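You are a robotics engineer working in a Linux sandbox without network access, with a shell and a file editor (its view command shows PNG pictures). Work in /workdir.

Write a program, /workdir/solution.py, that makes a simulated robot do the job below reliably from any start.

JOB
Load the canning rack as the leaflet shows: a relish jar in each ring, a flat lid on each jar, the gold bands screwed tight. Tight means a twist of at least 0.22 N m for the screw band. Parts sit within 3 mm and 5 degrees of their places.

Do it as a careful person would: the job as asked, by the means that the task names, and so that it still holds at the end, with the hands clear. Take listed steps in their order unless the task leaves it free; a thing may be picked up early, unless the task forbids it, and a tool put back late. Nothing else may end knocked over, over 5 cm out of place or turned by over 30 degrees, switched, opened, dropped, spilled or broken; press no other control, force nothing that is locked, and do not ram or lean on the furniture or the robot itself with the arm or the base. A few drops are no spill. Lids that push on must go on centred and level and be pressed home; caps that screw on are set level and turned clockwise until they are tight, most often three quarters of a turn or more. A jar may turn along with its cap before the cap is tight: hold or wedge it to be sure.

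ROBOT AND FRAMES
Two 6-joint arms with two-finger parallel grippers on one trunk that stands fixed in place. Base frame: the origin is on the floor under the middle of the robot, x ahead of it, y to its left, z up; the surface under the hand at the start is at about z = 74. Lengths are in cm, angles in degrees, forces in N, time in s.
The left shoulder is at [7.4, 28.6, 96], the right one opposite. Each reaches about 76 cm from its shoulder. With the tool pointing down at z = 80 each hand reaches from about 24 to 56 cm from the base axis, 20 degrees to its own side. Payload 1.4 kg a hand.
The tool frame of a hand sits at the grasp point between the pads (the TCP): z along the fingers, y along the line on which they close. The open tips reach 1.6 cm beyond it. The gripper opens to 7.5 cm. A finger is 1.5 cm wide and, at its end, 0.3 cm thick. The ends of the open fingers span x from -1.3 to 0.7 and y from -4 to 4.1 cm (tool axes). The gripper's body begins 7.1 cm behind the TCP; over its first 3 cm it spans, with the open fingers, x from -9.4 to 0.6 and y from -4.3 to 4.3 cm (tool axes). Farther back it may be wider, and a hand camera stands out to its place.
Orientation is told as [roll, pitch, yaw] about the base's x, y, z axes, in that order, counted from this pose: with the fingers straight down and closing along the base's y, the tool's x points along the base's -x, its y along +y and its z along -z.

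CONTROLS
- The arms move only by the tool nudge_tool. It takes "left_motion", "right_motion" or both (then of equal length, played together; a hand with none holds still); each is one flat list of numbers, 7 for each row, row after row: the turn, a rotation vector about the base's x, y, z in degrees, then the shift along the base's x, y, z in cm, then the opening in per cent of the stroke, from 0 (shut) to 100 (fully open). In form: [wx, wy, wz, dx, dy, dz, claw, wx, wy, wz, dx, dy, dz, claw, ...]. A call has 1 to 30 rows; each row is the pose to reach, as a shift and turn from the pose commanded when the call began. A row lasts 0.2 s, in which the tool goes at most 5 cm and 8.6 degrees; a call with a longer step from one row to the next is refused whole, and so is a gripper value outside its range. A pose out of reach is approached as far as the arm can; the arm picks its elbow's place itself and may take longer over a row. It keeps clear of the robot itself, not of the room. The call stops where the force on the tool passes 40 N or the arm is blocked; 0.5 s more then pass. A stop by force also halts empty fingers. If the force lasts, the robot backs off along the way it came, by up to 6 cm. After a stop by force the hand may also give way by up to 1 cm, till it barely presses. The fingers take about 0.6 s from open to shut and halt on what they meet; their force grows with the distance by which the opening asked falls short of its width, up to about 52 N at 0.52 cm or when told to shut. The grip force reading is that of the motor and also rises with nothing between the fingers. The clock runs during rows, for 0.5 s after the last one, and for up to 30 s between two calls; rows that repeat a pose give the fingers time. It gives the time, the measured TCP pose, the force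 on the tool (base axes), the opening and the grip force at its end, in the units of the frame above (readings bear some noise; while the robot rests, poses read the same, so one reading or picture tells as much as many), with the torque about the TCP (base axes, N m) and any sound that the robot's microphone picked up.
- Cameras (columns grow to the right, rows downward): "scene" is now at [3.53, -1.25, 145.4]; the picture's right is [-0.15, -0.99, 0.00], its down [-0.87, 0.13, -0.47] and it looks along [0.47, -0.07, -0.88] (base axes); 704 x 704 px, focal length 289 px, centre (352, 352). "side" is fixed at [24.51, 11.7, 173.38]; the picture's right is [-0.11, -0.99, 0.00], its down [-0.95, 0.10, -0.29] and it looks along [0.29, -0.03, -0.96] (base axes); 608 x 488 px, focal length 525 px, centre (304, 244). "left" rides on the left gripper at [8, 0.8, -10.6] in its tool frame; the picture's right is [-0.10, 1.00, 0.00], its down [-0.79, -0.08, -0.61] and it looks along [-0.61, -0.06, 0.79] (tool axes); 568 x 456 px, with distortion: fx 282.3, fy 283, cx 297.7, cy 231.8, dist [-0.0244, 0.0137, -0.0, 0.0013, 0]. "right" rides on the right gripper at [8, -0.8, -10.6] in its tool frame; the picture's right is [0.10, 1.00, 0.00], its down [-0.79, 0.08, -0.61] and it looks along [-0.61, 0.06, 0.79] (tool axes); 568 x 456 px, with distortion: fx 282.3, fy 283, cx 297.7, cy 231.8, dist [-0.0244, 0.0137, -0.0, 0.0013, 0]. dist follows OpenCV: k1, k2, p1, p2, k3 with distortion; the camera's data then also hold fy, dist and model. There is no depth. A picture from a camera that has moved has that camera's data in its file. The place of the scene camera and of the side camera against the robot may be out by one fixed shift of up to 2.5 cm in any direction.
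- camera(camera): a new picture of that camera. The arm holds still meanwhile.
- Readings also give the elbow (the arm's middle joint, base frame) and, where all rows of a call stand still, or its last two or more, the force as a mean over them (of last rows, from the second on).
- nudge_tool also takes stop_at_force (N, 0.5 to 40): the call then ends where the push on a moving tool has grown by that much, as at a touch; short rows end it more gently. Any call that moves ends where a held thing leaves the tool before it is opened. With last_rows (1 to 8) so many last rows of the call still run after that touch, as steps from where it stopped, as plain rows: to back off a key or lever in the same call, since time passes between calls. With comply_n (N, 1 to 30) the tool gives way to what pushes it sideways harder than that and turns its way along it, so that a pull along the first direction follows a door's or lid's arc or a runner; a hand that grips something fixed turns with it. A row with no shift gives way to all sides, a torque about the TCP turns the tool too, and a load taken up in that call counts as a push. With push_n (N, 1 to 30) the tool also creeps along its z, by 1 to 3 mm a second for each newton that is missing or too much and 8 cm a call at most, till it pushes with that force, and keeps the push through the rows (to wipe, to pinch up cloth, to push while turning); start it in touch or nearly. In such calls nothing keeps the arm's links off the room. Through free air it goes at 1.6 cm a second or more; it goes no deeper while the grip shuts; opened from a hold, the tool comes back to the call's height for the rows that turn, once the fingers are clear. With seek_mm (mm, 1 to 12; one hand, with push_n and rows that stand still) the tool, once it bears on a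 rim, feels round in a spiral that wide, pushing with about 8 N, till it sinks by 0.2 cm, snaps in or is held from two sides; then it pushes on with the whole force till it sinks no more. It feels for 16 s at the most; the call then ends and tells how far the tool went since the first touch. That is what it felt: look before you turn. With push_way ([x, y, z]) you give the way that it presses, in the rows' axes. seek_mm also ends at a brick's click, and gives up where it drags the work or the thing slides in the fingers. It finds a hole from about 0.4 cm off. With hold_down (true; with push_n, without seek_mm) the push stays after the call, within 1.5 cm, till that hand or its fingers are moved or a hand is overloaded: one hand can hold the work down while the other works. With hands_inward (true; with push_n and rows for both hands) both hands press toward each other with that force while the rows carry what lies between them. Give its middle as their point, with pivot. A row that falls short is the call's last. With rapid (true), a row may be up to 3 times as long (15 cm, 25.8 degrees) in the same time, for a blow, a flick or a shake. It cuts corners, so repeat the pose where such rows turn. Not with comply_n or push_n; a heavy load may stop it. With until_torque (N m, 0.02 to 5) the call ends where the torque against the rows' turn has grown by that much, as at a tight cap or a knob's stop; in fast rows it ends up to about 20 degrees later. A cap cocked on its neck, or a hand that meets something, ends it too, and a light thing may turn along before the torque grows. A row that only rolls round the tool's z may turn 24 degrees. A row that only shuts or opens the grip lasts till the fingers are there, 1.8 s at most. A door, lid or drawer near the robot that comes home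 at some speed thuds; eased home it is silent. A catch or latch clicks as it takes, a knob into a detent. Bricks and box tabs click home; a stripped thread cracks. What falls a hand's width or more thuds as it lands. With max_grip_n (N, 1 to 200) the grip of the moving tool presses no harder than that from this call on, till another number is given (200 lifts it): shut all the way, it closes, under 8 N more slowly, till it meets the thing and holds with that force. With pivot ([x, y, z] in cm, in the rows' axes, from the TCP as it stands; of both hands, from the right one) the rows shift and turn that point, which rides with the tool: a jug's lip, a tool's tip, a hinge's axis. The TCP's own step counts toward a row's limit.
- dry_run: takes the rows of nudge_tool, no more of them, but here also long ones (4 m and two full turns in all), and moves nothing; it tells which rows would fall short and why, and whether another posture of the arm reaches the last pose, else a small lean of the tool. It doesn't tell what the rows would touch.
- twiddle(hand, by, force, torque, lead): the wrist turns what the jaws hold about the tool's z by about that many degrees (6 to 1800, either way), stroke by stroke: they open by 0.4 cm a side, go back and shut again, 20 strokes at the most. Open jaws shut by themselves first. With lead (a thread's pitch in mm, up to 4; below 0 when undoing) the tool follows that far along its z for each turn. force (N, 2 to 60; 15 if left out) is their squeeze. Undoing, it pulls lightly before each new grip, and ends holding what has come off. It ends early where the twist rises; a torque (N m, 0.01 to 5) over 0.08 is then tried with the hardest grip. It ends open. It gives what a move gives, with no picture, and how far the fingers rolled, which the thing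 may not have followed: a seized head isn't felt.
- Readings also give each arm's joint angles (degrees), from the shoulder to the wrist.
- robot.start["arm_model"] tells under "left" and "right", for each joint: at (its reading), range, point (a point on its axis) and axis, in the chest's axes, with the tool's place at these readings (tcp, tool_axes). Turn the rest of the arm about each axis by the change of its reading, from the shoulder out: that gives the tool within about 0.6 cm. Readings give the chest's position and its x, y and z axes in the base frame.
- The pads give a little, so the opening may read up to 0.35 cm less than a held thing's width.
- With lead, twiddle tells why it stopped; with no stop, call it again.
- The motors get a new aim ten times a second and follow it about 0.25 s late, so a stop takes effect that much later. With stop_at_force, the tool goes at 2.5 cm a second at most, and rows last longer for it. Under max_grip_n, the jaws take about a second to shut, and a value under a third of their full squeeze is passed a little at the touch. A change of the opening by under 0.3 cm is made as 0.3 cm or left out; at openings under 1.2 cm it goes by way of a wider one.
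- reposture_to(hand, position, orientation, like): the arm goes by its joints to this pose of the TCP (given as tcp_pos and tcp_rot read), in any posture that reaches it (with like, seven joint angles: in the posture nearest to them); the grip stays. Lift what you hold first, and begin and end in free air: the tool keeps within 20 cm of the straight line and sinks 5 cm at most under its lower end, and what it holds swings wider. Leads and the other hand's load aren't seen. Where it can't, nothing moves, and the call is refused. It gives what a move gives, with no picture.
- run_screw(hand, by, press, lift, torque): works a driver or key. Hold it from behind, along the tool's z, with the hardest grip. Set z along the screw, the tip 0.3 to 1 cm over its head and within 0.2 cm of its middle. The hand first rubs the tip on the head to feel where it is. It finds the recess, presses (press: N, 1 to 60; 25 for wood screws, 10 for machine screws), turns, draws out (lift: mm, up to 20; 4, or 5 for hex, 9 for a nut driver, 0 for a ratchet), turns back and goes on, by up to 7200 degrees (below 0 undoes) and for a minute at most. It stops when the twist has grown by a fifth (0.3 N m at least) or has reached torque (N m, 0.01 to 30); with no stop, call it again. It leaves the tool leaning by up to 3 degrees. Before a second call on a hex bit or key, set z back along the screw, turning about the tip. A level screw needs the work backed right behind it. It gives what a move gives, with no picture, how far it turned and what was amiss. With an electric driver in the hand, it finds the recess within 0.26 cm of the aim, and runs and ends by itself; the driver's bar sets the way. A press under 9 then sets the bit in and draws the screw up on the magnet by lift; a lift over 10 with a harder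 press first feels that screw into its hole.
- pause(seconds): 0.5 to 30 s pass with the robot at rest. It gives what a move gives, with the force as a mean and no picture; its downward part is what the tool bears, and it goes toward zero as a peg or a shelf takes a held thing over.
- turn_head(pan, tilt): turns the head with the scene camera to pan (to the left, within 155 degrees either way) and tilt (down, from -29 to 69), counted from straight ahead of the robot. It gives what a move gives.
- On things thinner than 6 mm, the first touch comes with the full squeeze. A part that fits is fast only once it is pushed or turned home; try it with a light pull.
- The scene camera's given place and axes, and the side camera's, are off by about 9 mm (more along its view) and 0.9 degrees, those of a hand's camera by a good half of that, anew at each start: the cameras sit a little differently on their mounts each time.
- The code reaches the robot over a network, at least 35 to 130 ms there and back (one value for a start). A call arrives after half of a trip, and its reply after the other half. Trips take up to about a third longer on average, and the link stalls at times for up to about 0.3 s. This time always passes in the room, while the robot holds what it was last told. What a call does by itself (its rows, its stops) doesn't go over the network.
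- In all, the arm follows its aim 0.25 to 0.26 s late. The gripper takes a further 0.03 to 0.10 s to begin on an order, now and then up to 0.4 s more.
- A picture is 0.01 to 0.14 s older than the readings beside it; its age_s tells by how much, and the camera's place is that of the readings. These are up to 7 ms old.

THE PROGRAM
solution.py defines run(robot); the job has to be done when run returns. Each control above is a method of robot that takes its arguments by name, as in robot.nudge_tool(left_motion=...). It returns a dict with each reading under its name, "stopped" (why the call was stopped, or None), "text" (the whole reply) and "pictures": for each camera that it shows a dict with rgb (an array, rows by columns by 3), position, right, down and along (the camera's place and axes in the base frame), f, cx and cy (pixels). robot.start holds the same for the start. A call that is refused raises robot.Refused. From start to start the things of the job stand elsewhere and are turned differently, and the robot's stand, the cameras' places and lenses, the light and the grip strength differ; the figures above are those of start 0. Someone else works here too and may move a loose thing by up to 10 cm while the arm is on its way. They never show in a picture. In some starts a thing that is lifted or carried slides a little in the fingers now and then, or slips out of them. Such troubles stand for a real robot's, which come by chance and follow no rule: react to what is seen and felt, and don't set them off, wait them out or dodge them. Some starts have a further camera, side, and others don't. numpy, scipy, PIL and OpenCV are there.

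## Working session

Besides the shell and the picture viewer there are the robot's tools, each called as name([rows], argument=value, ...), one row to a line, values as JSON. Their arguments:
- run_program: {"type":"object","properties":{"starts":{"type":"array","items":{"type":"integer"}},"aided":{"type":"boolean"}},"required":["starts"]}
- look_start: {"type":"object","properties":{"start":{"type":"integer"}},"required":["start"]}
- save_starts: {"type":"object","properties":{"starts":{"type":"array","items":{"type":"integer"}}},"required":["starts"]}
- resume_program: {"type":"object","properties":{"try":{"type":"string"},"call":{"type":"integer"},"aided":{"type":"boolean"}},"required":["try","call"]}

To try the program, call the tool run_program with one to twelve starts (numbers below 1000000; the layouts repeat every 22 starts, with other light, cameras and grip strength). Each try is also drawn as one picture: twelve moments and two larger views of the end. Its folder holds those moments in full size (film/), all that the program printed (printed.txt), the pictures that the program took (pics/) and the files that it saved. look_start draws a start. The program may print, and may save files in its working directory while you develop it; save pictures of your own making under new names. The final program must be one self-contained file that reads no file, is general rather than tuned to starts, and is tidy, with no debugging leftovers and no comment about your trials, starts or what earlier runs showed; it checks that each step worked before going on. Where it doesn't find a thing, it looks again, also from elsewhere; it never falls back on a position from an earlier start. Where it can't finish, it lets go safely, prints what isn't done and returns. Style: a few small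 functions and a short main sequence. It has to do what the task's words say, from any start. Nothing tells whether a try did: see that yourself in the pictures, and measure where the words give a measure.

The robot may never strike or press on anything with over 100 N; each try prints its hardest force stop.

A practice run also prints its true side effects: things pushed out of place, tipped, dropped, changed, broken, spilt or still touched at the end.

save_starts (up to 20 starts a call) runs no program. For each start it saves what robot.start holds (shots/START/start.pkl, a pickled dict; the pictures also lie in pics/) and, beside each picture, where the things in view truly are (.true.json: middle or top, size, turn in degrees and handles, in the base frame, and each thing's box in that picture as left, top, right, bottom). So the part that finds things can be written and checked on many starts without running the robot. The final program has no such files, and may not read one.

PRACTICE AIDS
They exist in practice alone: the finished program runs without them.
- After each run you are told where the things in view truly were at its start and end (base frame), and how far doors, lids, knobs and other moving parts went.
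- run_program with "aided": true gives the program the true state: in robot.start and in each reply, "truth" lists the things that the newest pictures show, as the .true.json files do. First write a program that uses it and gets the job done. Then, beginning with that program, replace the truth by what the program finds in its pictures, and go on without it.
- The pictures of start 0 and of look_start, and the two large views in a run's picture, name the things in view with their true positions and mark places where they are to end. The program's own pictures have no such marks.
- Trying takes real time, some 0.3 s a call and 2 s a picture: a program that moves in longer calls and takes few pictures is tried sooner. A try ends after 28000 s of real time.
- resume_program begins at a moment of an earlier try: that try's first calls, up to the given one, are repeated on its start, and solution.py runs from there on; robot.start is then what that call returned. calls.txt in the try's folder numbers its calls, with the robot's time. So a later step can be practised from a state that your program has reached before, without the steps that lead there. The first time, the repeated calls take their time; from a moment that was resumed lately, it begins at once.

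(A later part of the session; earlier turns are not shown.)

run_program(starts=[1,0,6,7,9], aided=true)

```text
start 1: the program ran to its end; ended at 223 s after 121 calls; force stops 0; side effects: none; picture: runs/026_start1/film.png
truly, at the start (base frame, cm): canning rack middle [39.0, 12.0, 76.6], turned -88.0 degrees; relish jar middle [42.5, 43.0, 77.9], turned 112.0 degrees; flat lid middle [25.9, -9.6, 76.4], turned -101.0 degrees; relish jar middle [54.9, 44.2, 77.9], turned -173.0 degrees; flat lid middle [24.3, -18.1, 76.4], turned -101.0 degrees; relish jar middle [32.6, 30.0, 77.9], turned 137.0 degrees; flat lid middle [34.1, -11.1, 76.4], turned -101.0 degrees; relish jar middle [53.8, 31.5, 77.9], turned 34.0 degrees; flat lid middle [32.5, -19.6, 76.4], turned -101.0 degrees; screw band middle [43.0, -9.0, 74.7], turned -90.0 degrees; screw band middle [46.6, -17.3, 74.7], turned -85.0 degrees; screw band middle [54.9, -6.8, 74.7], turned 86.0 degrees; screw band middle [63.6, -14.1, 74.7], turned 141.0 degrees; peg board middle [29.2, -14.6, 75.1], turned -101.0 degrees; white pizza box lid flap middle [37.5, -31.9, 74.1], turned to 0.0 degrees (shut 90.0, open 0.0); white pizza box left lid wing middle [27.4, -42.2, 74.1], turned to 0.0 degrees (shut 90.0, open 0.0)
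truly, at the end (base frame, cm): canning rack middle [39.0, 12.0, 76.6], turned -88.0 degrees; relish jar middle [43.7, 16.7, 78.7], turned 4.0 degrees; flat lid middle [25.9, -9.6, 76.4], turned -101.0 degrees; relish jar middle [34.5, 6.8, 78.7], turned 102.0 degrees; flat lid middle [24.3, -18.1, 76.4], turned -101.0 degrees; relish jar middle [44.1, 7.3, 78.7], turned 106.0 degrees; flat lid middle [34.1, -11.1, 76.4], turned -101.0 degrees; relish jar middle [34.3, 16.6, 78.7], turned 7.0 degrees; flat lid middle [32.5, -19.6, 76.4], turned -101.0 degrees; screw band middle [43.0, -9.0, 74.7], turned -90.0 degrees; screw band middle [46.6, -17.3, 74.7], turned -85.0 degrees; screw band middle [54.9, -6.8, 74.7], turned 86.0 degrees; screw band middle [63.6, -14.1, 74.7], turned 141.0 degrees; peg board middle [29.2, -14.6, 75.1], turned -101.0 degrees; white pizza box left lid wing middle [27.4, -42.2, 74.1], turned to 0.0 degrees (shut 90.0, open 0.0); white pizza box lid middle [37.5, -42.5, 74.1], turned to 0.0 degrees (shut 90.0, open 0.0)
truly, parts that move: white pizza box lid flap turns from 90 (shut) to 0 (open) degrees: 0 at the start, 0 to 0 on the way, 0 at the end; white pizza box left lid wing turns from 90 (shut) to 0 (open) degrees: 0 at the start, 0 to 0 on the way, 0 at the end; white pizza box lid turns from 90 (shut) to 0 (open) degrees: 0 at the start, 0 to 0 on the way, 0 at the end
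the left arm stopped: out of reach

start 0: the program ran to its end; ended at 1196 s after 627 calls; force stops 0; side effects: none; picture: runs/026_start0/film.png
truly, at the start (base frame, cm): canning rack middle [57.5, 0.4, 76.6], turned -138.0 degrees; relish jar middle [54.5, 22.4, 77.9], turned 130.0 degrees; flat lid middle [29.4, -5.8, 76.4], turned -131.0 degrees; relish jar middle [65.8, 25.9, 77.9], turned 83.0 degrees; flat lid middle [23.8, -12.3, 76.4], turned -131.0 degrees; relish jar middle [38.2, 7.5, 77.9], turned -98.0 degrees; flat lid middle [35.7, -11.3, 76.4], turned -131.0 degrees; relish jar middle [76.9, 13.0, 77.9], turned -154.0 degrees; flat lid middle [30.1, -17.8, 76.4], turned -131.0 degrees; screw band middle [48.0, -18.1, 74.7], turned 134.0 degrees; screw band middle [33.1, -27.4, 74.7], turned -138.0 degrees; screw band middle [55.4, -31.4, 74.7], turned -160.0 degrees; screw band middle [41.8, -33.6, 74.7], turned 142.0 degrees; peg board middle [29.7, -11.8, 75.1], turned -131.0 degrees; white pizza box lid flap middle [21.6, -31.4, 74.1], turned to 0.0 degrees (shut 90.0, open 0.0); white pizza box lid middle [14.1, -38.9, 74.1], turned to 0.0 degrees (shut 90.0, open 0.0)
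truly, at the end (base frame, cm): canning rack middle [48.4, -1.0, 76.6], turned -157.0 degrees; relish jar middle [51.2, 5.2, 78.7], turned 80.0 degrees; flat lid middle [42.3, 1.5, 82.6], turned 137.0 degrees; relish jar middle [46.0, -7.6, 78.7], turned 33.0 degrees; flat lid middle [46.0, -7.6, 82.6], turned -111.0 degrees; relish jar middle [54.5, -3.5, 78.7], turned -166.0 degrees; flat lid middle [54.5, -3.4, 82.6], turned 9.0 degrees; relish jar middle [42.3, 1.5, 78.7], turned 165.0 degrees; flat lid middle [51.1, 5.1, 82.6], turned 25.0 degrees; screw band middle [50.7, 4.7, 82.7], turned -61.0 degrees; screw band middle [48.9, -0.9, 75.5], turned -79.0 degrees; screw band middle [55.3, 2.9, 77.7], turned 80.0 degrees; screw band middle [54.5, -3.5, 82.2], turned -147.0 degrees; white pizza box right lid wing middle [21.4, -45.8, 74.1], turned to 0.0 degrees (shut 90.0, open 0.0); white pizza box lid flap middle [21.6, -31.4, 74.1], turned to 0.0 degrees (shut 90.0, open 0.0); white pizza box lid middle [14.1, -38.9, 74.1], turned to 0.0 degrees (shut 90.0, open 0.0)
truly, parts that move: white pizza box lid flap turns from 90 (shut) to 0 (open) degrees: 0 at the start, 0 to 0 on the way, 0 at the end; white pizza box lid turns from 90 (shut) to 0 (open) degrees: 0 at the start, 0 to 0 on the way, 0 at the end; white pizza box right lid wing turns from 90 (shut) to 0 (open) degrees: 0 at the start, 0 to 0 on the way, 0 at the end; white pizza box left lid wing turns from 90 (shut) to 0 (open) degrees: 0 at the start, 0 to 0 on the way, 0 at the end
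the band is not where it should be
the right hand has no proper hold (width 5.0 cm)
no loose band is to be seen

start 6: the program ran to its end; ended at 709 s after 352 calls; force stops 0; side effects: none; picture: runs/026_start6/film.png
truly, at the start (base frame, cm): canning rack middle [47.6, -1.7, 76.6], turned -121.0 degrees; relish jar middle [60.5, 25.1, 77.9], turned -138.0 degrees; flat lid middle [24.7, -10.3, 76.4], turned -137.0 degrees; relish jar middle [69.2, -7.7, 77.9], turned 34.0 degrees; flat lid middle [18.5, -16.2, 76.4], turned -137.0 degrees; relish jar middle [61.2, 13.2, 77.9], turned -50.0 degrees; flat lid middle [30.5, -16.4, 76.4], turned -137.0 degrees; relish jar middle [75.1, 9.0, 77.9], turned 69.0 degrees; flat lid middle [24.2, -22.3, 76.4], turned -137.0 degrees; screw band middle [42.7, -25.7, 74.7], turned -125.0 degrees; screw band middle [28.2, -31.2, 74.7], turned -142.0 degrees; screw band middle [61.3, -15.7, 74.7], turned -48.0 degrees; screw band middle [43.4, -45.6, 74.7], turned -112.0 degrees; white pizza box lid flap middle [18.1, -35.0, 74.1], turned to 0.0 degrees (shut 90.0, open 0.0); peg board middle [24.5, -16.3, 75.1], turned -137.0 degrees; white pizza box right lid wing middle [17.9, -49.4, 74.1], turned to 0.0 degrees (shut 90.0, open 0.0)
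truly, at the end (base frame, cm): canning rack middle [47.6, -1.7, 76.6], turned -121.0 degrees; relish jar middle [49.3, -8.4, 78.7], turned 148.0 degrees; flat lid middle [49.3, -8.4, 82.6], turned -132.0 degrees; relish jar middle [46.0, 5.1, 78.7], turned 116.0 degrees; flat lid middle [18.5, -16.2, 76.4], turned -137.0 degrees; relish jar middle [54.4, 0.0, 78.7], turned -64.0 degrees; flat lid middle [54.4, 0.0, 82.6], turned -68.0 degrees; relish jar middle [41.1, -3.6, 78.7], turned 42.0 degrees; flat lid middle [46.2, 4.8, 82.7], turned -23.0 degrees; screw band middle [42.7, -25.7, 74.7], turned -125.0 degrees; screw band middle [28.2, -31.2, 74.7], turned -142.0 degrees; screw band middle [61.3, -15.7, 74.7], turned -48.0 degrees; screw band middle [43.4, -45.6, 74.7], turned -112.0 degrees; white pizza box lid flap middle [18.1, -35.0, 74.1], turned to 0.0 degrees (shut 90.0, open 0.0); white pizza box right lid wing middle [17.9, -49.4, 74.1], turned to 0.0 degrees (shut 90.0, open 0.0); white pizza box lid middle [10.6, -42.5, 74.1], turned to 0.0 degrees (shut 90.0, open 0.0)
truly, parts that move: white pizza box lid flap turns from 90 (shut) to 0 (open) degrees: 0 at the start, 0 to 0 on the way, 0 at the end; white pizza box right lid wing turns from 90 (shut) to 0 (open) degrees: 0 at the start, 0 to 0 on the way, 0 at the end; white pizza box lid turns from 90 (shut) to 0 (open) degrees: 0 at the start, 0 to 0 on the way, 0 at the end; white pizza box left lid wing turns from 90 (shut) to 0 (open) degrees: 0 at the start, 0 to 0 on the way, 0 at the end
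no loose lid is to be seen

start 7: the program ran to its end; ended at 1086 s after 565 calls; force stops 0; side effects: cn jar2 is still touched; cn band3 is still touched; cn band2 is still touched; picture: runs/026_start7/film.png
truly, at the start (base frame, cm): canning rack middle [38.5, 35.0, 76.6], turned -90.0 degrees; relish jar middle [29.0, 68.9, 77.9], turned 149.0 degrees; flat lid middle [25.0, 16.4, 76.4], turned -98.0 degrees; relish jar middle [50.0, 54.5, 77.9], turned 26.0 degrees; flat lid middle [23.9, 7.9, 76.4], turned -98.0 degrees; relish jar middle [47.7, 66.3, 77.9], turned -29.0 degrees; flat lid middle [33.4, 15.3, 76.4], turned -98.0 degrees; relish jar middle [22.0, 44.0, 77.9], turned 96.0 degrees; flat lid middle [32.2, 6.7, 76.4], turned -98.0 degrees; screw band middle [54.7, 32.9, 74.7], turned 20.0 degrees; screw band middle [45.1, 2.1, 74.7], turned -110.0 degrees; screw band middle [58.9, 1.8, 74.7], turned -75.0 degrees; screw band middle [43.2, 12.9, 74.7], turned 70.0 degrees; peg board middle [28.6, 11.6, 75.1], turned -98.0 degrees; white pizza box lid flap middle [37.5, -6.9, 74.1], turned to 0.0 degrees (shut 90.0, open 0.0); white pizza box left lid wing middle [27.4, -17.2, 74.1], turned to 0.0 degrees (shut 90.0, open 0.0)
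truly, at the end (base frame, cm): canning rack middle [41.7, 28.3, 76.6], turned -143.0 degrees; relish jar middle [40.8, 21.3, 78.7], turned -174.0 degrees; flat lid middle [42.6, 35.0, 82.6], turned 128.0 degrees; relish jar middle [35.3, 29.2, 78.7], turned 26.0 degrees; flat lid middle [35.2, 29.2, 82.6], turned 82.0 degrees; relish jar middle [42.6, 35.0, 78.7], turned 32.0 degrees; flat lid middle [48.4, 27.2, 82.6], turned 127.0 degrees; relish jar middle [48.4, 27.2, 78.7], turned -174.0 degrees; flat lid middle [40.7, 21.3, 82.6], turned 142.0 degrees; screw band middle [42.6, 35.0, 82.2], turned -3.0 degrees; screw band middle [40.8, 21.3, 82.2], turned 39.0 degrees; screw band middle [35.3, 29.2, 82.3], turned -6.0 degrees; screw band middle [48.4, 27.2, 82.2], turned -155.0 degrees; peg board middle [28.6, 11.5, 75.1], turned -99.0 degrees; canning leaflet middle [71.2, 35.9, 87.3], turned -90.0 degrees; white pizza box lid flap middle [37.5, -6.9, 74.1], turned to 0.0 degrees (shut 90.0, open 0.0)
truly, parts that move: white pizza box lid flap turns from 90 (shut) to 0 (open) degrees: 0 at the start, 0 to 0 on the way, 0 at the end; white pizza box left lid wing turns from 90 (shut) to 0 (open) degrees: 0 at the start, 0 to 0 on the way, 0 at the end; white pizza box left side turns from 90 (shut) to 0 (open) degrees: 0 at the start, 0 to 0 on the way, 0 at the end; white pizza box left back ear turns from 90 (shut) to 0 (open) degrees: 0 at the start, 0 to 0 on the way, 0 at the end; white pizza box left front ear turns from 90 (shut) to 0 (open) degrees: -0 at the start, -0 to -0 on the way, -0 at the end; white pizza box lid turns from 90 (shut) to 0 (open) degrees: 0 at the start, 0 to 0 on the way, 0 at the end; white pizza box right lid wing turns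 from 90 (shut) to 0 (open) degrees: 0 at the start, 0 to 0 on the way, 0 at the end
the left arm stopped: stopped in row 23 (left hand): the held thing left the tool; the commanded pose is now the measured one
something holds the right hand back
something holds the right hand back
the left hand has no proper hold (width 6.5 cm)
the left hand has no proper hold (width 6.47 cm)

start 9: the program ran to its end; ended at 887 s after 463 calls; force stops 0; side effects: none; picture: runs/026_start9/film.png
truly, at the start (base frame, cm): canning rack middle [43.0, 3.7, 76.6], turned -87.0 degrees; relish jar middle [31.5, 33.2, 77.9], turned -153.0 degrees; flat lid middle [31.1, -15.6, 76.4], turned -98.0 degrees; relish jar middle [42.3, 37.7, 77.9], turned 1.0 degrees; flat lid middle [29.9, -24.1, 76.4], turned -98.0 degrees; relish jar middle [57.2, 25.8, 77.9], turned 135.0 degrees; flat lid middle [39.4, -16.8, 76.4], turned -98.0 degrees; relish jar middle [53.1, 36.0, 77.9], turned 77.0 degrees; flat lid middle [38.2, -25.4, 76.4], turned -98.0 degrees; screw band middle [59.7, 8.6, 74.7], turned 84.0 degrees; screw band middle [54.9, -18.5, 74.7], turned -98.0 degrees; screw band middle [63.7, -19.5, 74.7], turned 65.0 degrees; screw band middle [66.6, -30.7, 74.7], turned -153.0 degrees; peg board middle [34.6, -20.5, 75.1], turned -98.0 degrees; white pizza box lid flap middle [42.5, -36.9, 74.1], turned to 0.0 degrees (shut 90.0, open 0.0); white pizza box left lid wing middle [32.4, -47.2, 74.1], turned to 0.0 degrees (shut 90.0, open 0.0)
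truly, at the end (base frame, cm): canning rack middle [43.0, 3.7, 76.6], turned -87.0 degrees; relish jar middle [38.0, 8.3, 78.7], turned 143.0 degrees; flat lid middle [54.4, 7.3, 76.2], turned -71.0 degrees; relish jar middle [38.2, -1.4, 78.7], turned -14.0 degrees; flat lid middle [38.0, 8.3, 82.6], turned -32.0 degrees; relish jar middle [47.5, 8.6, 78.7], turned -76.0 degrees; flat lid middle [48.2, -0.8, 82.6], turned -45.0 degrees; relish jar middle [48.2, -0.7, 78.7], turned 144.0 degrees; flat lid middle [38.5, -1.2, 82.7], turned 24.0 degrees; screw band middle [59.7, 8.6, 74.7], turned 84.0 degrees; screw band middle [48.2, -0.7, 82.4], turned 23.0 degrees; screw band middle [54.9, 7.3, 75.9], turned 140.0 degrees; screw band middle [47.5, 8.6, 82.3], turned 43.0 degrees; canning leaflet middle [75.8, 8.9, 87.3], turned -90.0 degrees; white pizza box left lid wing middle [32.4, -47.2, 74.1], turned to 0.0 degrees (shut 90.0, open 0.0); white pizza box lid flap middle [42.5, -36.9, 74.1], turned to 0.0 degrees (shut 90.0, open 0.0)
truly, parts that move: white pizza box lid flap turns from 90 (shut) to 0 (open) degrees: 0 at the start, 0 to 0 on the way, 0 at the end; white pizza box left lid wing turns from 90 (shut) to 0 (open) degrees: 0 at the start, 0 to 0 on the way, 0 at the end; white pizza box lid turns from 90 (shut) to 0 (open) degrees: 0 at the start, 0 to 0 on the way, 0 at the end; white pizza box right lid wing turns from 90 (shut) to 0 (open) degrees: 0 at the start, 0 to 0 on the way, 0 at the end
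the right hand has no proper hold (width 4.92 cm)
the left hand cannot get at the band
the left hand cannot get at the band
the left hand cannot get at the band
the left hand cannot get at the band
```

```bash
cd /workdir; for f in runs/026_*; do echo == $f; grep "TROUBLE\|END\|!!\|real\|Error\|SLIDE\|TIGHT\|lag" $f/out.txt | cut -c1-220; done
```

```text
== runs/026_start0
174 SLIDE r p33 h400 c-56.8 180 [57.7  -0.38 74.88] 40 -> [48.   -1.   74.88] 25
382 TROUBLE the band is not where it should be @ ['load_next', 'seat_band', 'refit']
408    lag [ 0.82 -0.16  1.49] band {'speed': 15, 'press': 5}
409    lag [ 0.9  -0.22  1.62] band {}
411    lag [-0.25 -0.04 -1.71] None {'speed': 15}
550 TROUBLE the right hand has no proper hold (width 5.0 cm) @ ['load_next', 'seat_band', 'shut']
592 TROUBLE no loose band is to be seen @ ['load_next', 'survey']
    if STATE['notes']>MAX_NOTES: raise SystemError('too many looks')
SystemError: too many looks
627 END 0 3  jar [ 0.27 -0.07  0.  ] y80 t0 lid [-0.1 -0.1 -0. ] y25 t0 band [-0.5 -0.5  0.5] y-61 t31 rack [48.4 -1. ] -157
627 END 1 2  jar [ 0.17 -0.03  0.  ] y165 t0 lid [ 0.  0. -0.] y137 t0 rack [48.4 -1. ] -157
627 END 2 2  jar [ 0.13 -0.33  0.  ] y33 t0 lid [ 0.  0. -0.] y-111 t0 rack [48.4 -1. ] -157
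627 END 3 3  jar [-0.17  0.03  0.  ] y-166 t0 lid [ 0.   0.1 -0. ] y9 t0 band [0. 0. 0.] y-147 t0 rack [48.4 -1. ] -157
627 real 1409
== runs/026_start1
118    !! None left hand out of reach, approached as far as the arm can: row 1 (row 1: the arm would meet the robot's body; short by 0.5 cm and 0.0 degrees)
118 TROUBLE the left arm stopped: out of reach @ ['load_next', 'find_again', 'look_down', 'travel', 'follow', 'send']
120    !! None left hand out of reach, approached as far as the arm can: row 1 (row 1: the arm would meet the robot's body; short by 0.4 cm and 0.0 degrees)
121 END 0 1  jar [ 0.24 -0.01  0.  ] y7 t0 rack [39. 12.] -88
121 END 1 1  jar [ 0.11 -0.26  0.  ] y102 t0 rack [39. 12.] -88
121 END 2 1  jar [ 0.16 -0.09  0.  ] y106 t0 rack [39. 12.] -88
121 END 3 1  jar [ 0.09 -0.24  0.  ] y4 t0 rack [39. 12.] -88
121 real 199
== runs/026_start6
309 TROUBLE no loose lid is to be seen @ ['load_next', 'survey']
    if STATE['notes']>MAX_NOTES: raise SystemError('too many looks')
SystemError: too many looks
352 END 0 2  jar [0.04 0.24 0.  ] y116 t0 lid [ 0.2 -0.3  0.1] y-23 t4 rack [47.6 -1.7] -121
352 END 1 1  jar [ 0.06 -0.26  0.  ] y42 t0 rack [47.6 -1.7] -121
352 END 2 2  jar [ 0.06 -0.14  0.  ] y148 t0 lid [ 0.  0. -0.] y-132 t0 rack [47.6 -1.7] -121
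352 END 3 2  jar [0.24 0.06 0.  ] y-64 t0 lid [ 0.  0. -0.] y-68 t0 rack [47.6 -1.7] -121
352 real 647
== runs/026_start7
457 SLIDE l p10 h88 c-126.4 0 [40.68 34.26 74.73] 88 -> [38.   31.   74.73] -2
468    !! stopped in row 23 (left hand): the held thing left the tool; the commanded pose is now the measured one stopped in row 23 (left hand): the held thing left the tool; the commanded pose is now the measured one
468 TROUBLE the left arm stopped: stopped in row 23 (left hand): the held thing left the tool; the commanded pose is now the measured one @ ['tighten_next', 'slide_rack', 'follow', 'send']
471 TIGHTEN 1 r p58 h108 c9.6 l p46 h288 c0.0
481 TROUBLE something holds the right hand back @ ['tighten_next', 'tighten', 'take_hold', 'grasp', 'settle']
484 TIGHTEN 1 r p58 h108 c9.6 l p46 h288 c0.0
496 TROUBLE something holds the right hand back @ ['tighten_next', 'tighten', 'take_hold', 'grasp', 'settle']
499 TIGHTEN 1 r p58 h108 c9.6 l p46 h288 c0.0
515    lag [-0.72  1.27  1.22] None {'speed': 18, 'rest': 3}
529 TROUBLE the left hand has no proper hold (width 6.5 cm) @ ['tighten_next', 'tighten', 'shut']
535 TIGHTEN 1 r p58 h108 c9.6 l p46 h288 c0.0
564 TROUBLE the left hand has no proper hold (width 6.47 cm) @ ['tighten_next', 'tighten', 'shut']
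    if STATE['n']>MAX_TROUBLE: raise SystemError('too much trouble')
SystemError: too much trouble
565 END 0 3  jar [ 0.29 -0.04  0.  ] y26 t0 lid [-0.1  0.  -0. ] y82 t0 band [0.  0.  0.1] y-6 t0 rack [41.7 28.3] -143
565 END 1 3  jar [ 0.04 -0.31  0.  ] y-174 t0 lid [-0.1  0.  -0. ] y142 t0 band [0. 0. 0.] y39 t0 rack [41.7 28.3] -143
565 END 2 3  jar [ 0.01 -0.16  0.  ] y-174 t0 lid [ 0.  0. -0.] y127 t0 band [0. 0. 0.] y-155 t0 rack [41.7 28.3] -143
565 END 3 3  jar [-0.04  0.01  0.  ] y32 t0 lid [ 0.  0. -0.] y128 t0 band [0. 0. 0.] y-3 t0 rack [41.7 28.3] -143
565 real 1425
== runs/026_start9
135    !! None the left forearm leant on something, up to 5 N
137    !! None the left forearm leant on something, up to 4 N
138    !! None the left forearm leant on something, up to 4 N
139    !! None the left forearm leant on something, up to 4 N
140    !! None the left forearm leant on something, up to 4 N
142    !! None the left forearm leant on something, up to 4 N
149    !! None the left forearm leant on something, up to 4 N
159    !! None the left forearm leant on something, up to 4 N
161    !! None the left forearm leant on something, up to 4 N
169    !! None the left forearm leant on something, up to 5 N
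203    !! None the left forearm leant on something, up to 5 N
204    !! None the left forearm leant on something, up to 5 N
205    !! None the left forearm leant on something, up to 6 N
207    !! None the left forearm leant on something, up to 5 N
208    !! None the left forearm leant on something, up to 5 N
209    !! None the left forearm leant on something, up to 5 N
210    !! None the left forearm leant on something, up to 5 N
212    !! None the left forearm leant on something, up to 5 N
213    !! None the left forearm leant on something, up to 5 N
214    !! None the left forearm leant on something, up to 5 N
215    !! None the left forearm leant on something, up to 5 N
216    !! None the left forearm leant on something, up to 5 N
217    !! None the left forearm leant on something, up to 5 N
218    !! None the left forearm leant on something, up to 5 N
219    !! None the left forearm leant on something, up to 5 N
220    !! None the left forearm leant on something, up to 5 N
222    !! None the left forearm leant on something, up to 5 N
223    !! None the left forearm leant on something, up to 5 N
224    !! None the left forearm leant on something, up to 5 N
225    !! None the left forearm leant on something, up to 5 N
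226    !! None the left forearm leant on something, up to 5 N
227    !! None the left forearm leant on something, up to 5 N
228    !! None the left forearm leant on something, up to 5 N
229    !! None the left forearm leant on something, up to 5 N
230    !! None the left forearm leant on something, up to 5 N
231    !! None the left forearm leant on something, up to 5 N
232    !! None the left forearm leant on something, up to 5 N
233    !! None the left forearm leant on something, up to 5 N
234    !! None the left forearm leant on something, up to 5 N
236    !! None the left forearm leant on something, up to 5 N
237    !! None the left forearm leant on something, up to 6 N
239    !! None the left forearm leant on something, up to 5 N
240    !! None the left forearm leant on something, up to 5 N
242    !! None the left forearm leant on something, up to 5 N
243    !! None the left forearm leant on something, up to 5 N
244    !! None the left forearm leant on something, up to 5 N
245    !! None the left forearm leant on something, up to 5 N
246    !! None the left forearm leant on something, up to 5 N
247    !! None the left forearm leant on something, up to 5 N
248    !! None the left forearm leant on something, up to 5 N
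249    !! None the left forearm leant on something, up to 6 N
250    !! None the left forearm leant on something, up to 5 N
252    !! None the left forearm leant on something, up to 5 N
253    !! None the left forearm leant on something, up to 5 N
254    !! None the left forearm leant on something, up to 5 N
255    !! None the left forearm leant on something, up to 5 N
256    !! None the left forearm leant on something, up to 5 N
257    !! None the left forearm leant on something, up to 5 N
258    !! None the left forearm leant on something, up to 5 N
259    !! None the left forearm leant on something, up to 6 N
260    !! None the left forearm leant on something, up to 5 N
261    !! None the left forearm leant on something, up to 5 N
262    !! None the left forearm leant on something, up to 5 N
263    !! None the left forearm leant on something, up to 5 N
264    !! None the left forearm leant on something, up to 5 N
265    !! None the left forearm leant on something, up to 5 N
266    !! None the left forearm leant on something, up to 5 N
268    !! None the left forearm leant on something, up to 5 N
269    !! None the left forearm leant on something, up to 5 N
271    !! None the left forearm leant on something, up to 5 N
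272    !! None the left forearm leant on something, up to 5 N
274    !! None the left forearm leant on something, up to 5 N
275    !! None the left forearm leant on something, up to 5 N
276    !! None the left forearm leant on something, up to 5 N
277    !! None the left forearm leant on something, up to 5 N
278    !! None the left forearm leant on something, up to 5 N
279    !! None the left forearm leant on something, up to 5 N
280    !! None the left forearm leant on something, up to 5 N
281    !! None the left forearm leant on something, up to 5 N
282    !! None the left forearm leant on something, up to 5 N
284    !! None the left forearm leant on something, up to 5 N
285    !! None the left forearm leant on something, up to 5 N
286    !! None the left forearm leant on something, up to 5 N
287    !! None the left forearm leant on something, up to 5 N
288    !! None the left forearm leant on something, up to 5 N
289    !! None the left forearm leant on something, up to 6 N
290    !! None the left forearm leant on something, up to 6 N
291    !! None the left forearm leant on something, up to 5 N
292    !! None the left forearm leant on something, up to 5 N
293    !! None the left forearm leant on something, up to 6 N
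294    !! None the left forearm leant on something, up to 5 N
295    !! None the left forearm leant on something, up to 5 N
296    !! None the left forearm leant on something, up to 5 N
297    !! None the left forearm leant on something, up to 5 N
298    !! None the left forearm leant on something, up to 5 N
299    !! None the left forearm leant on something, up to 6 N
300    !! None the left forearm leant on something, up to 6 N
301    !! None the left forearm leant on something, up to 5 N
302    !! None the left forearm leant on something, up to 5 N
303    !! None the left forearm leant on something, up to 5 N
304    !! None the left forearm leant on something, up to 5 N
305    !! None the left forearm leant on something, up to 5 N
306    !! None the left forearm leant on something, up to 5 N
307    !! None the left forearm leant on something, up to 5 N
308    !! None the left forearm leant on something, up to 5 N
309    !! None the left forearm leant on something, up to 6 N
310    !! None the left forearm leant on something, up to 6 N
311    !! None the left forearm leant on something, up to 5 N
312    !! None the left forearm leant on something, up to 5 N
313    !! None the left forearm leant on something, up to 6 N
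314    !! None the left forearm leant on something, up to 5 N
315    !! None the left forearm leant on something, up to 5 N
316    !! None the left forearm leant on something, up to 5 N
317    !! None the left forearm leant on something, up to 6 N
318    !! None the left forearm leant on something, up to 5 N
319    !! None the left forearm leant on something, up to 5 N
320    !! None the left forearm leant on something, up to 5 N
321    !! None the left forearm leant on something, up to 6 N
322    !! None the left forearm leant on something, up to 5 N
323    !! None the left forearm leant on something, up to 5 N
324    !! None the left forearm leant on something, up to 5 N
325    !! None the left forearm leant on something, up to 5 N
326    !! None the left forearm leant on something, up to 6 N
327    !! None the left forearm leant on something, up to 6 N
328    !! None the left forearm leant on something, up to 5 N
329    !! None the left forearm leant on something, up to 5 N
330    !! None the left forearm leant on something, up to 5 N
332    !! None the left forearm leant on something, up to 5 N
333    !! None the left forearm leant on something, up to 6 N
335    !! None the left forearm leant on something, up to 6 N
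336    !! None the left forearm leant on something, up to 5 N
337    !! None the left forearm leant on something, up to 5 N
339    !! None the left forearm leant on something, up to 5 N
340    !! None the left forearm leant on something, up to 5 N
341    !! None the left forearm leant on something, up to 5 N
342    !! None the left forearm leant on something, up to 5 N
343    !! None the left forearm leant on something, up to 5 N
344    !! None the left forearm leant on something, up to 5 N
345    !! None the left forearm leant on something, up to 5 N
346    !! None the left forearm leant on something, up to 5 N
347    !! None the left forearm leant on something, up to 5 N
349    !! None the left forearm leant on something, up to 5 N
350    !! None the left forearm leant on something, up to 5 N
351    !! None the left forearm leant on something, up to 5 N
352    !! None the left forearm leant on something, up to 5 N
353    !! None the left forearm leant on something, up to 5 N
354    !! None the left forearm leant on something, up to 6 N
355    !! None the left forearm leant on something, up to 6 N
355    lag [ 0.9  -0.14  1.83] band {'speed': 15, 'press': 5}
356    !! None the left forearm leant on something, up to 6 N
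357    !! None the left forearm leant on something, up to 6 N
358    !! None the left forearm leant on something, up to 6 N
359    !! None the left forearm leant on something, up to 5 N
360    !! None the left forearm leant on something, up to 5 N
361    !! None the left forearm leant on something, up to 5 N
362    !! None the left forearm leant on something, up to 5 N
363    !! None the left forearm leant on something, up to 5 N
363 TROUBLE the right hand has no proper hold (width 4.92 cm) @ ['load_next', 'seat_band', 'shut']
364    !! None the left forearm leant on something, up to 5 N
365    !! None the left forearm leant on something, up to 6 N
366    !! None the left forearm leant on something, up to 6 N
367    !! None the left forearm leant on something, up to 5 N
368    !! None the left forearm leant on something, up to 6 N
370    !! None the left forearm leant on something, up to 6 N
371    !! None the left forearm leant on something, up to 5 N
373    !! None the left forearm leant on something, up to 5 N
374    !! None the left forearm leant on something, up to 5 N
375    !! None the left forearm leant on something, up to 5 N
376    !! None the left forearm leant on something, up to 5 N
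377    !! None the left forearm leant on something, up to 5 N
378    !! None the left forearm leant on something, up to 6 N
379    !! None the left forearm leant on something, up to 5 N
380    !! None the left forearm leant on something, up to 5 N
381    !! None the left forearm leant on something, up to 5 N
383    !! None the left forearm leant on something, up to 5 N
384    !! None the left forearm leant on something, up to 5 N
385    !! None the left forearm leant on something, up to 5 N
386    !! None the left forearm leant on something, up to 5 N
387    !! None the left forearm leant on something, up to 5 N
388    !! None the left forearm leant on something, up to 5 N
389    !! None the left forearm leant on something, up to 6 N
390    !! None the left forearm leant on something, up to 6 N
391    !! None the left forearm leant on something, up to 6 N
392    !! None the left forearm leant on something, up to 5 N
393    !! None the left forearm leant on something, up to 6 N
394    !! None the left forearm leant on something, up to 5 N
395    !! None the left forearm leant on something, up to 5 N
396    !! None the left forearm leant on something, up to 5 N
397    !! None the left forearm leant on something, up to 5 N
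398    !! None the left forearm leant on something, up to 6 N
399    !! None the left forearm leant on something, up to 5 N
400    !! None the left forearm leant on something, up to 6 N
401    !! None the left forearm leant on something, up to 5 N
402    !! None the left forearm leant on something, up to 5 N
403    !! None the left forearm leant on something, up to 5 N
404    !! None the left forearm leant on something, up to 5 N
405    !! None the left forearm leant on something, up to 6 N
406    !! None the left forearm leant on something, up to 6 N
407    !! None the left forearm leant on something, up to 6 N
408    !! None the left forearm leant on something, up to 6 N
409    !! None the left forearm leant on something, up to 6 N
410    !! None the left forearm leant on something, up to 6 N
411    !! None the left forearm leant on something, up to 5 N
412    !! None the left forearm leant on something, up to 6 N
413    !! None the left forearm leant on something, up to 6 N
414    !! None the left forearm leant on something, up to 5 N
415    !! None the left forearm leant on something, up to 5 N
416    !! None the left forearm leant on something, up to 5 N
417    !! None the left forearm leant on something, up to 5 N
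418    !! None the left forearm leant on something, up to 5 N
419    !! None the left forearm leant on something, up to 5 N
420    !! None the left forearm leant on something, up to 6 N
421    !! None the left forearm leant on something, up to 6 N
422    !! None the left forearm leant on something, up to 6 N
423    !! None the left forearm leant on something, up to 6 N
424    !! None the left forearm leant on something, up to 6 N
425    !! None the left forearm leant on something, up to 6 N
426    !! None the left forearm leant on something, up to 6 N
427    !! None the left forearm leant on something, up to 5 N
428    !! None the left forearm leant on something, up to 5 N
429    !! None the left forearm leant on something, up to 6 N
430    !! None the left forearm leant on something, up to 6 N
432    !! None the left forearm leant on something, up to 6 N
433    !! None the left forearm leant on something, up to 5 N
434    !! None the left forearm leant on something, up to 5 N
435 TROUBLE the left hand cannot get at the band @ ['load_next', 'plan_for']
438    !! None the left forearm leant on something, up to 7 N
439    !! None the left forearm leant on something, up to 4 N
440    !! None the left forearm leant on something, up to 4 N
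444 TROUBLE the left hand cannot get at the band @ ['load_next', 'plan_for']
447    !! None the left forearm leant on something, up to 8 N
448    !! None the left forearm leant on something, up to 4 N
453 TROUBLE the left hand cannot get at the band @ ['load_next', 'plan_for']
456    !! None the left forearm leant on something, up to 8 N
457    !! None the left forearm leant on something, up to 6 N
458    !! None the left forearm leant on something, up to 5 N
462 TROUBLE the left hand cannot get at the band @ ['load_next', 'plan_for']
    if STATE['n']>MAX_TROUBLE: raise SystemError('too much trouble')
SystemError: too much trouble
463 END 0 2  jar [0.02 0.08 0.  ] y143 t0 lid [ 0.  0. -0.] y-32 t0 rack [43.   3.7] -87
463 END 1 2  jar [-0.28 -0.08  0.  ] y-14 t0 lid [0.3 0.2 0.1] y24 t3 rack [43.   3.7] -87
463 END 2 3  jar [0.18 0.12 0.  ] y144 t0 lid [ 0.  -0.1 -0. ] y-45 t0 band [0.  0.  0.2] y23 t0 rack [43.   3.7] -87
463 END 3 3  jar [-0.02 -0.12  0.  ] y-76 t0 band [0.  0.  0.1] y43 t0 rack [43.   3.7] -87
463 real 996
```

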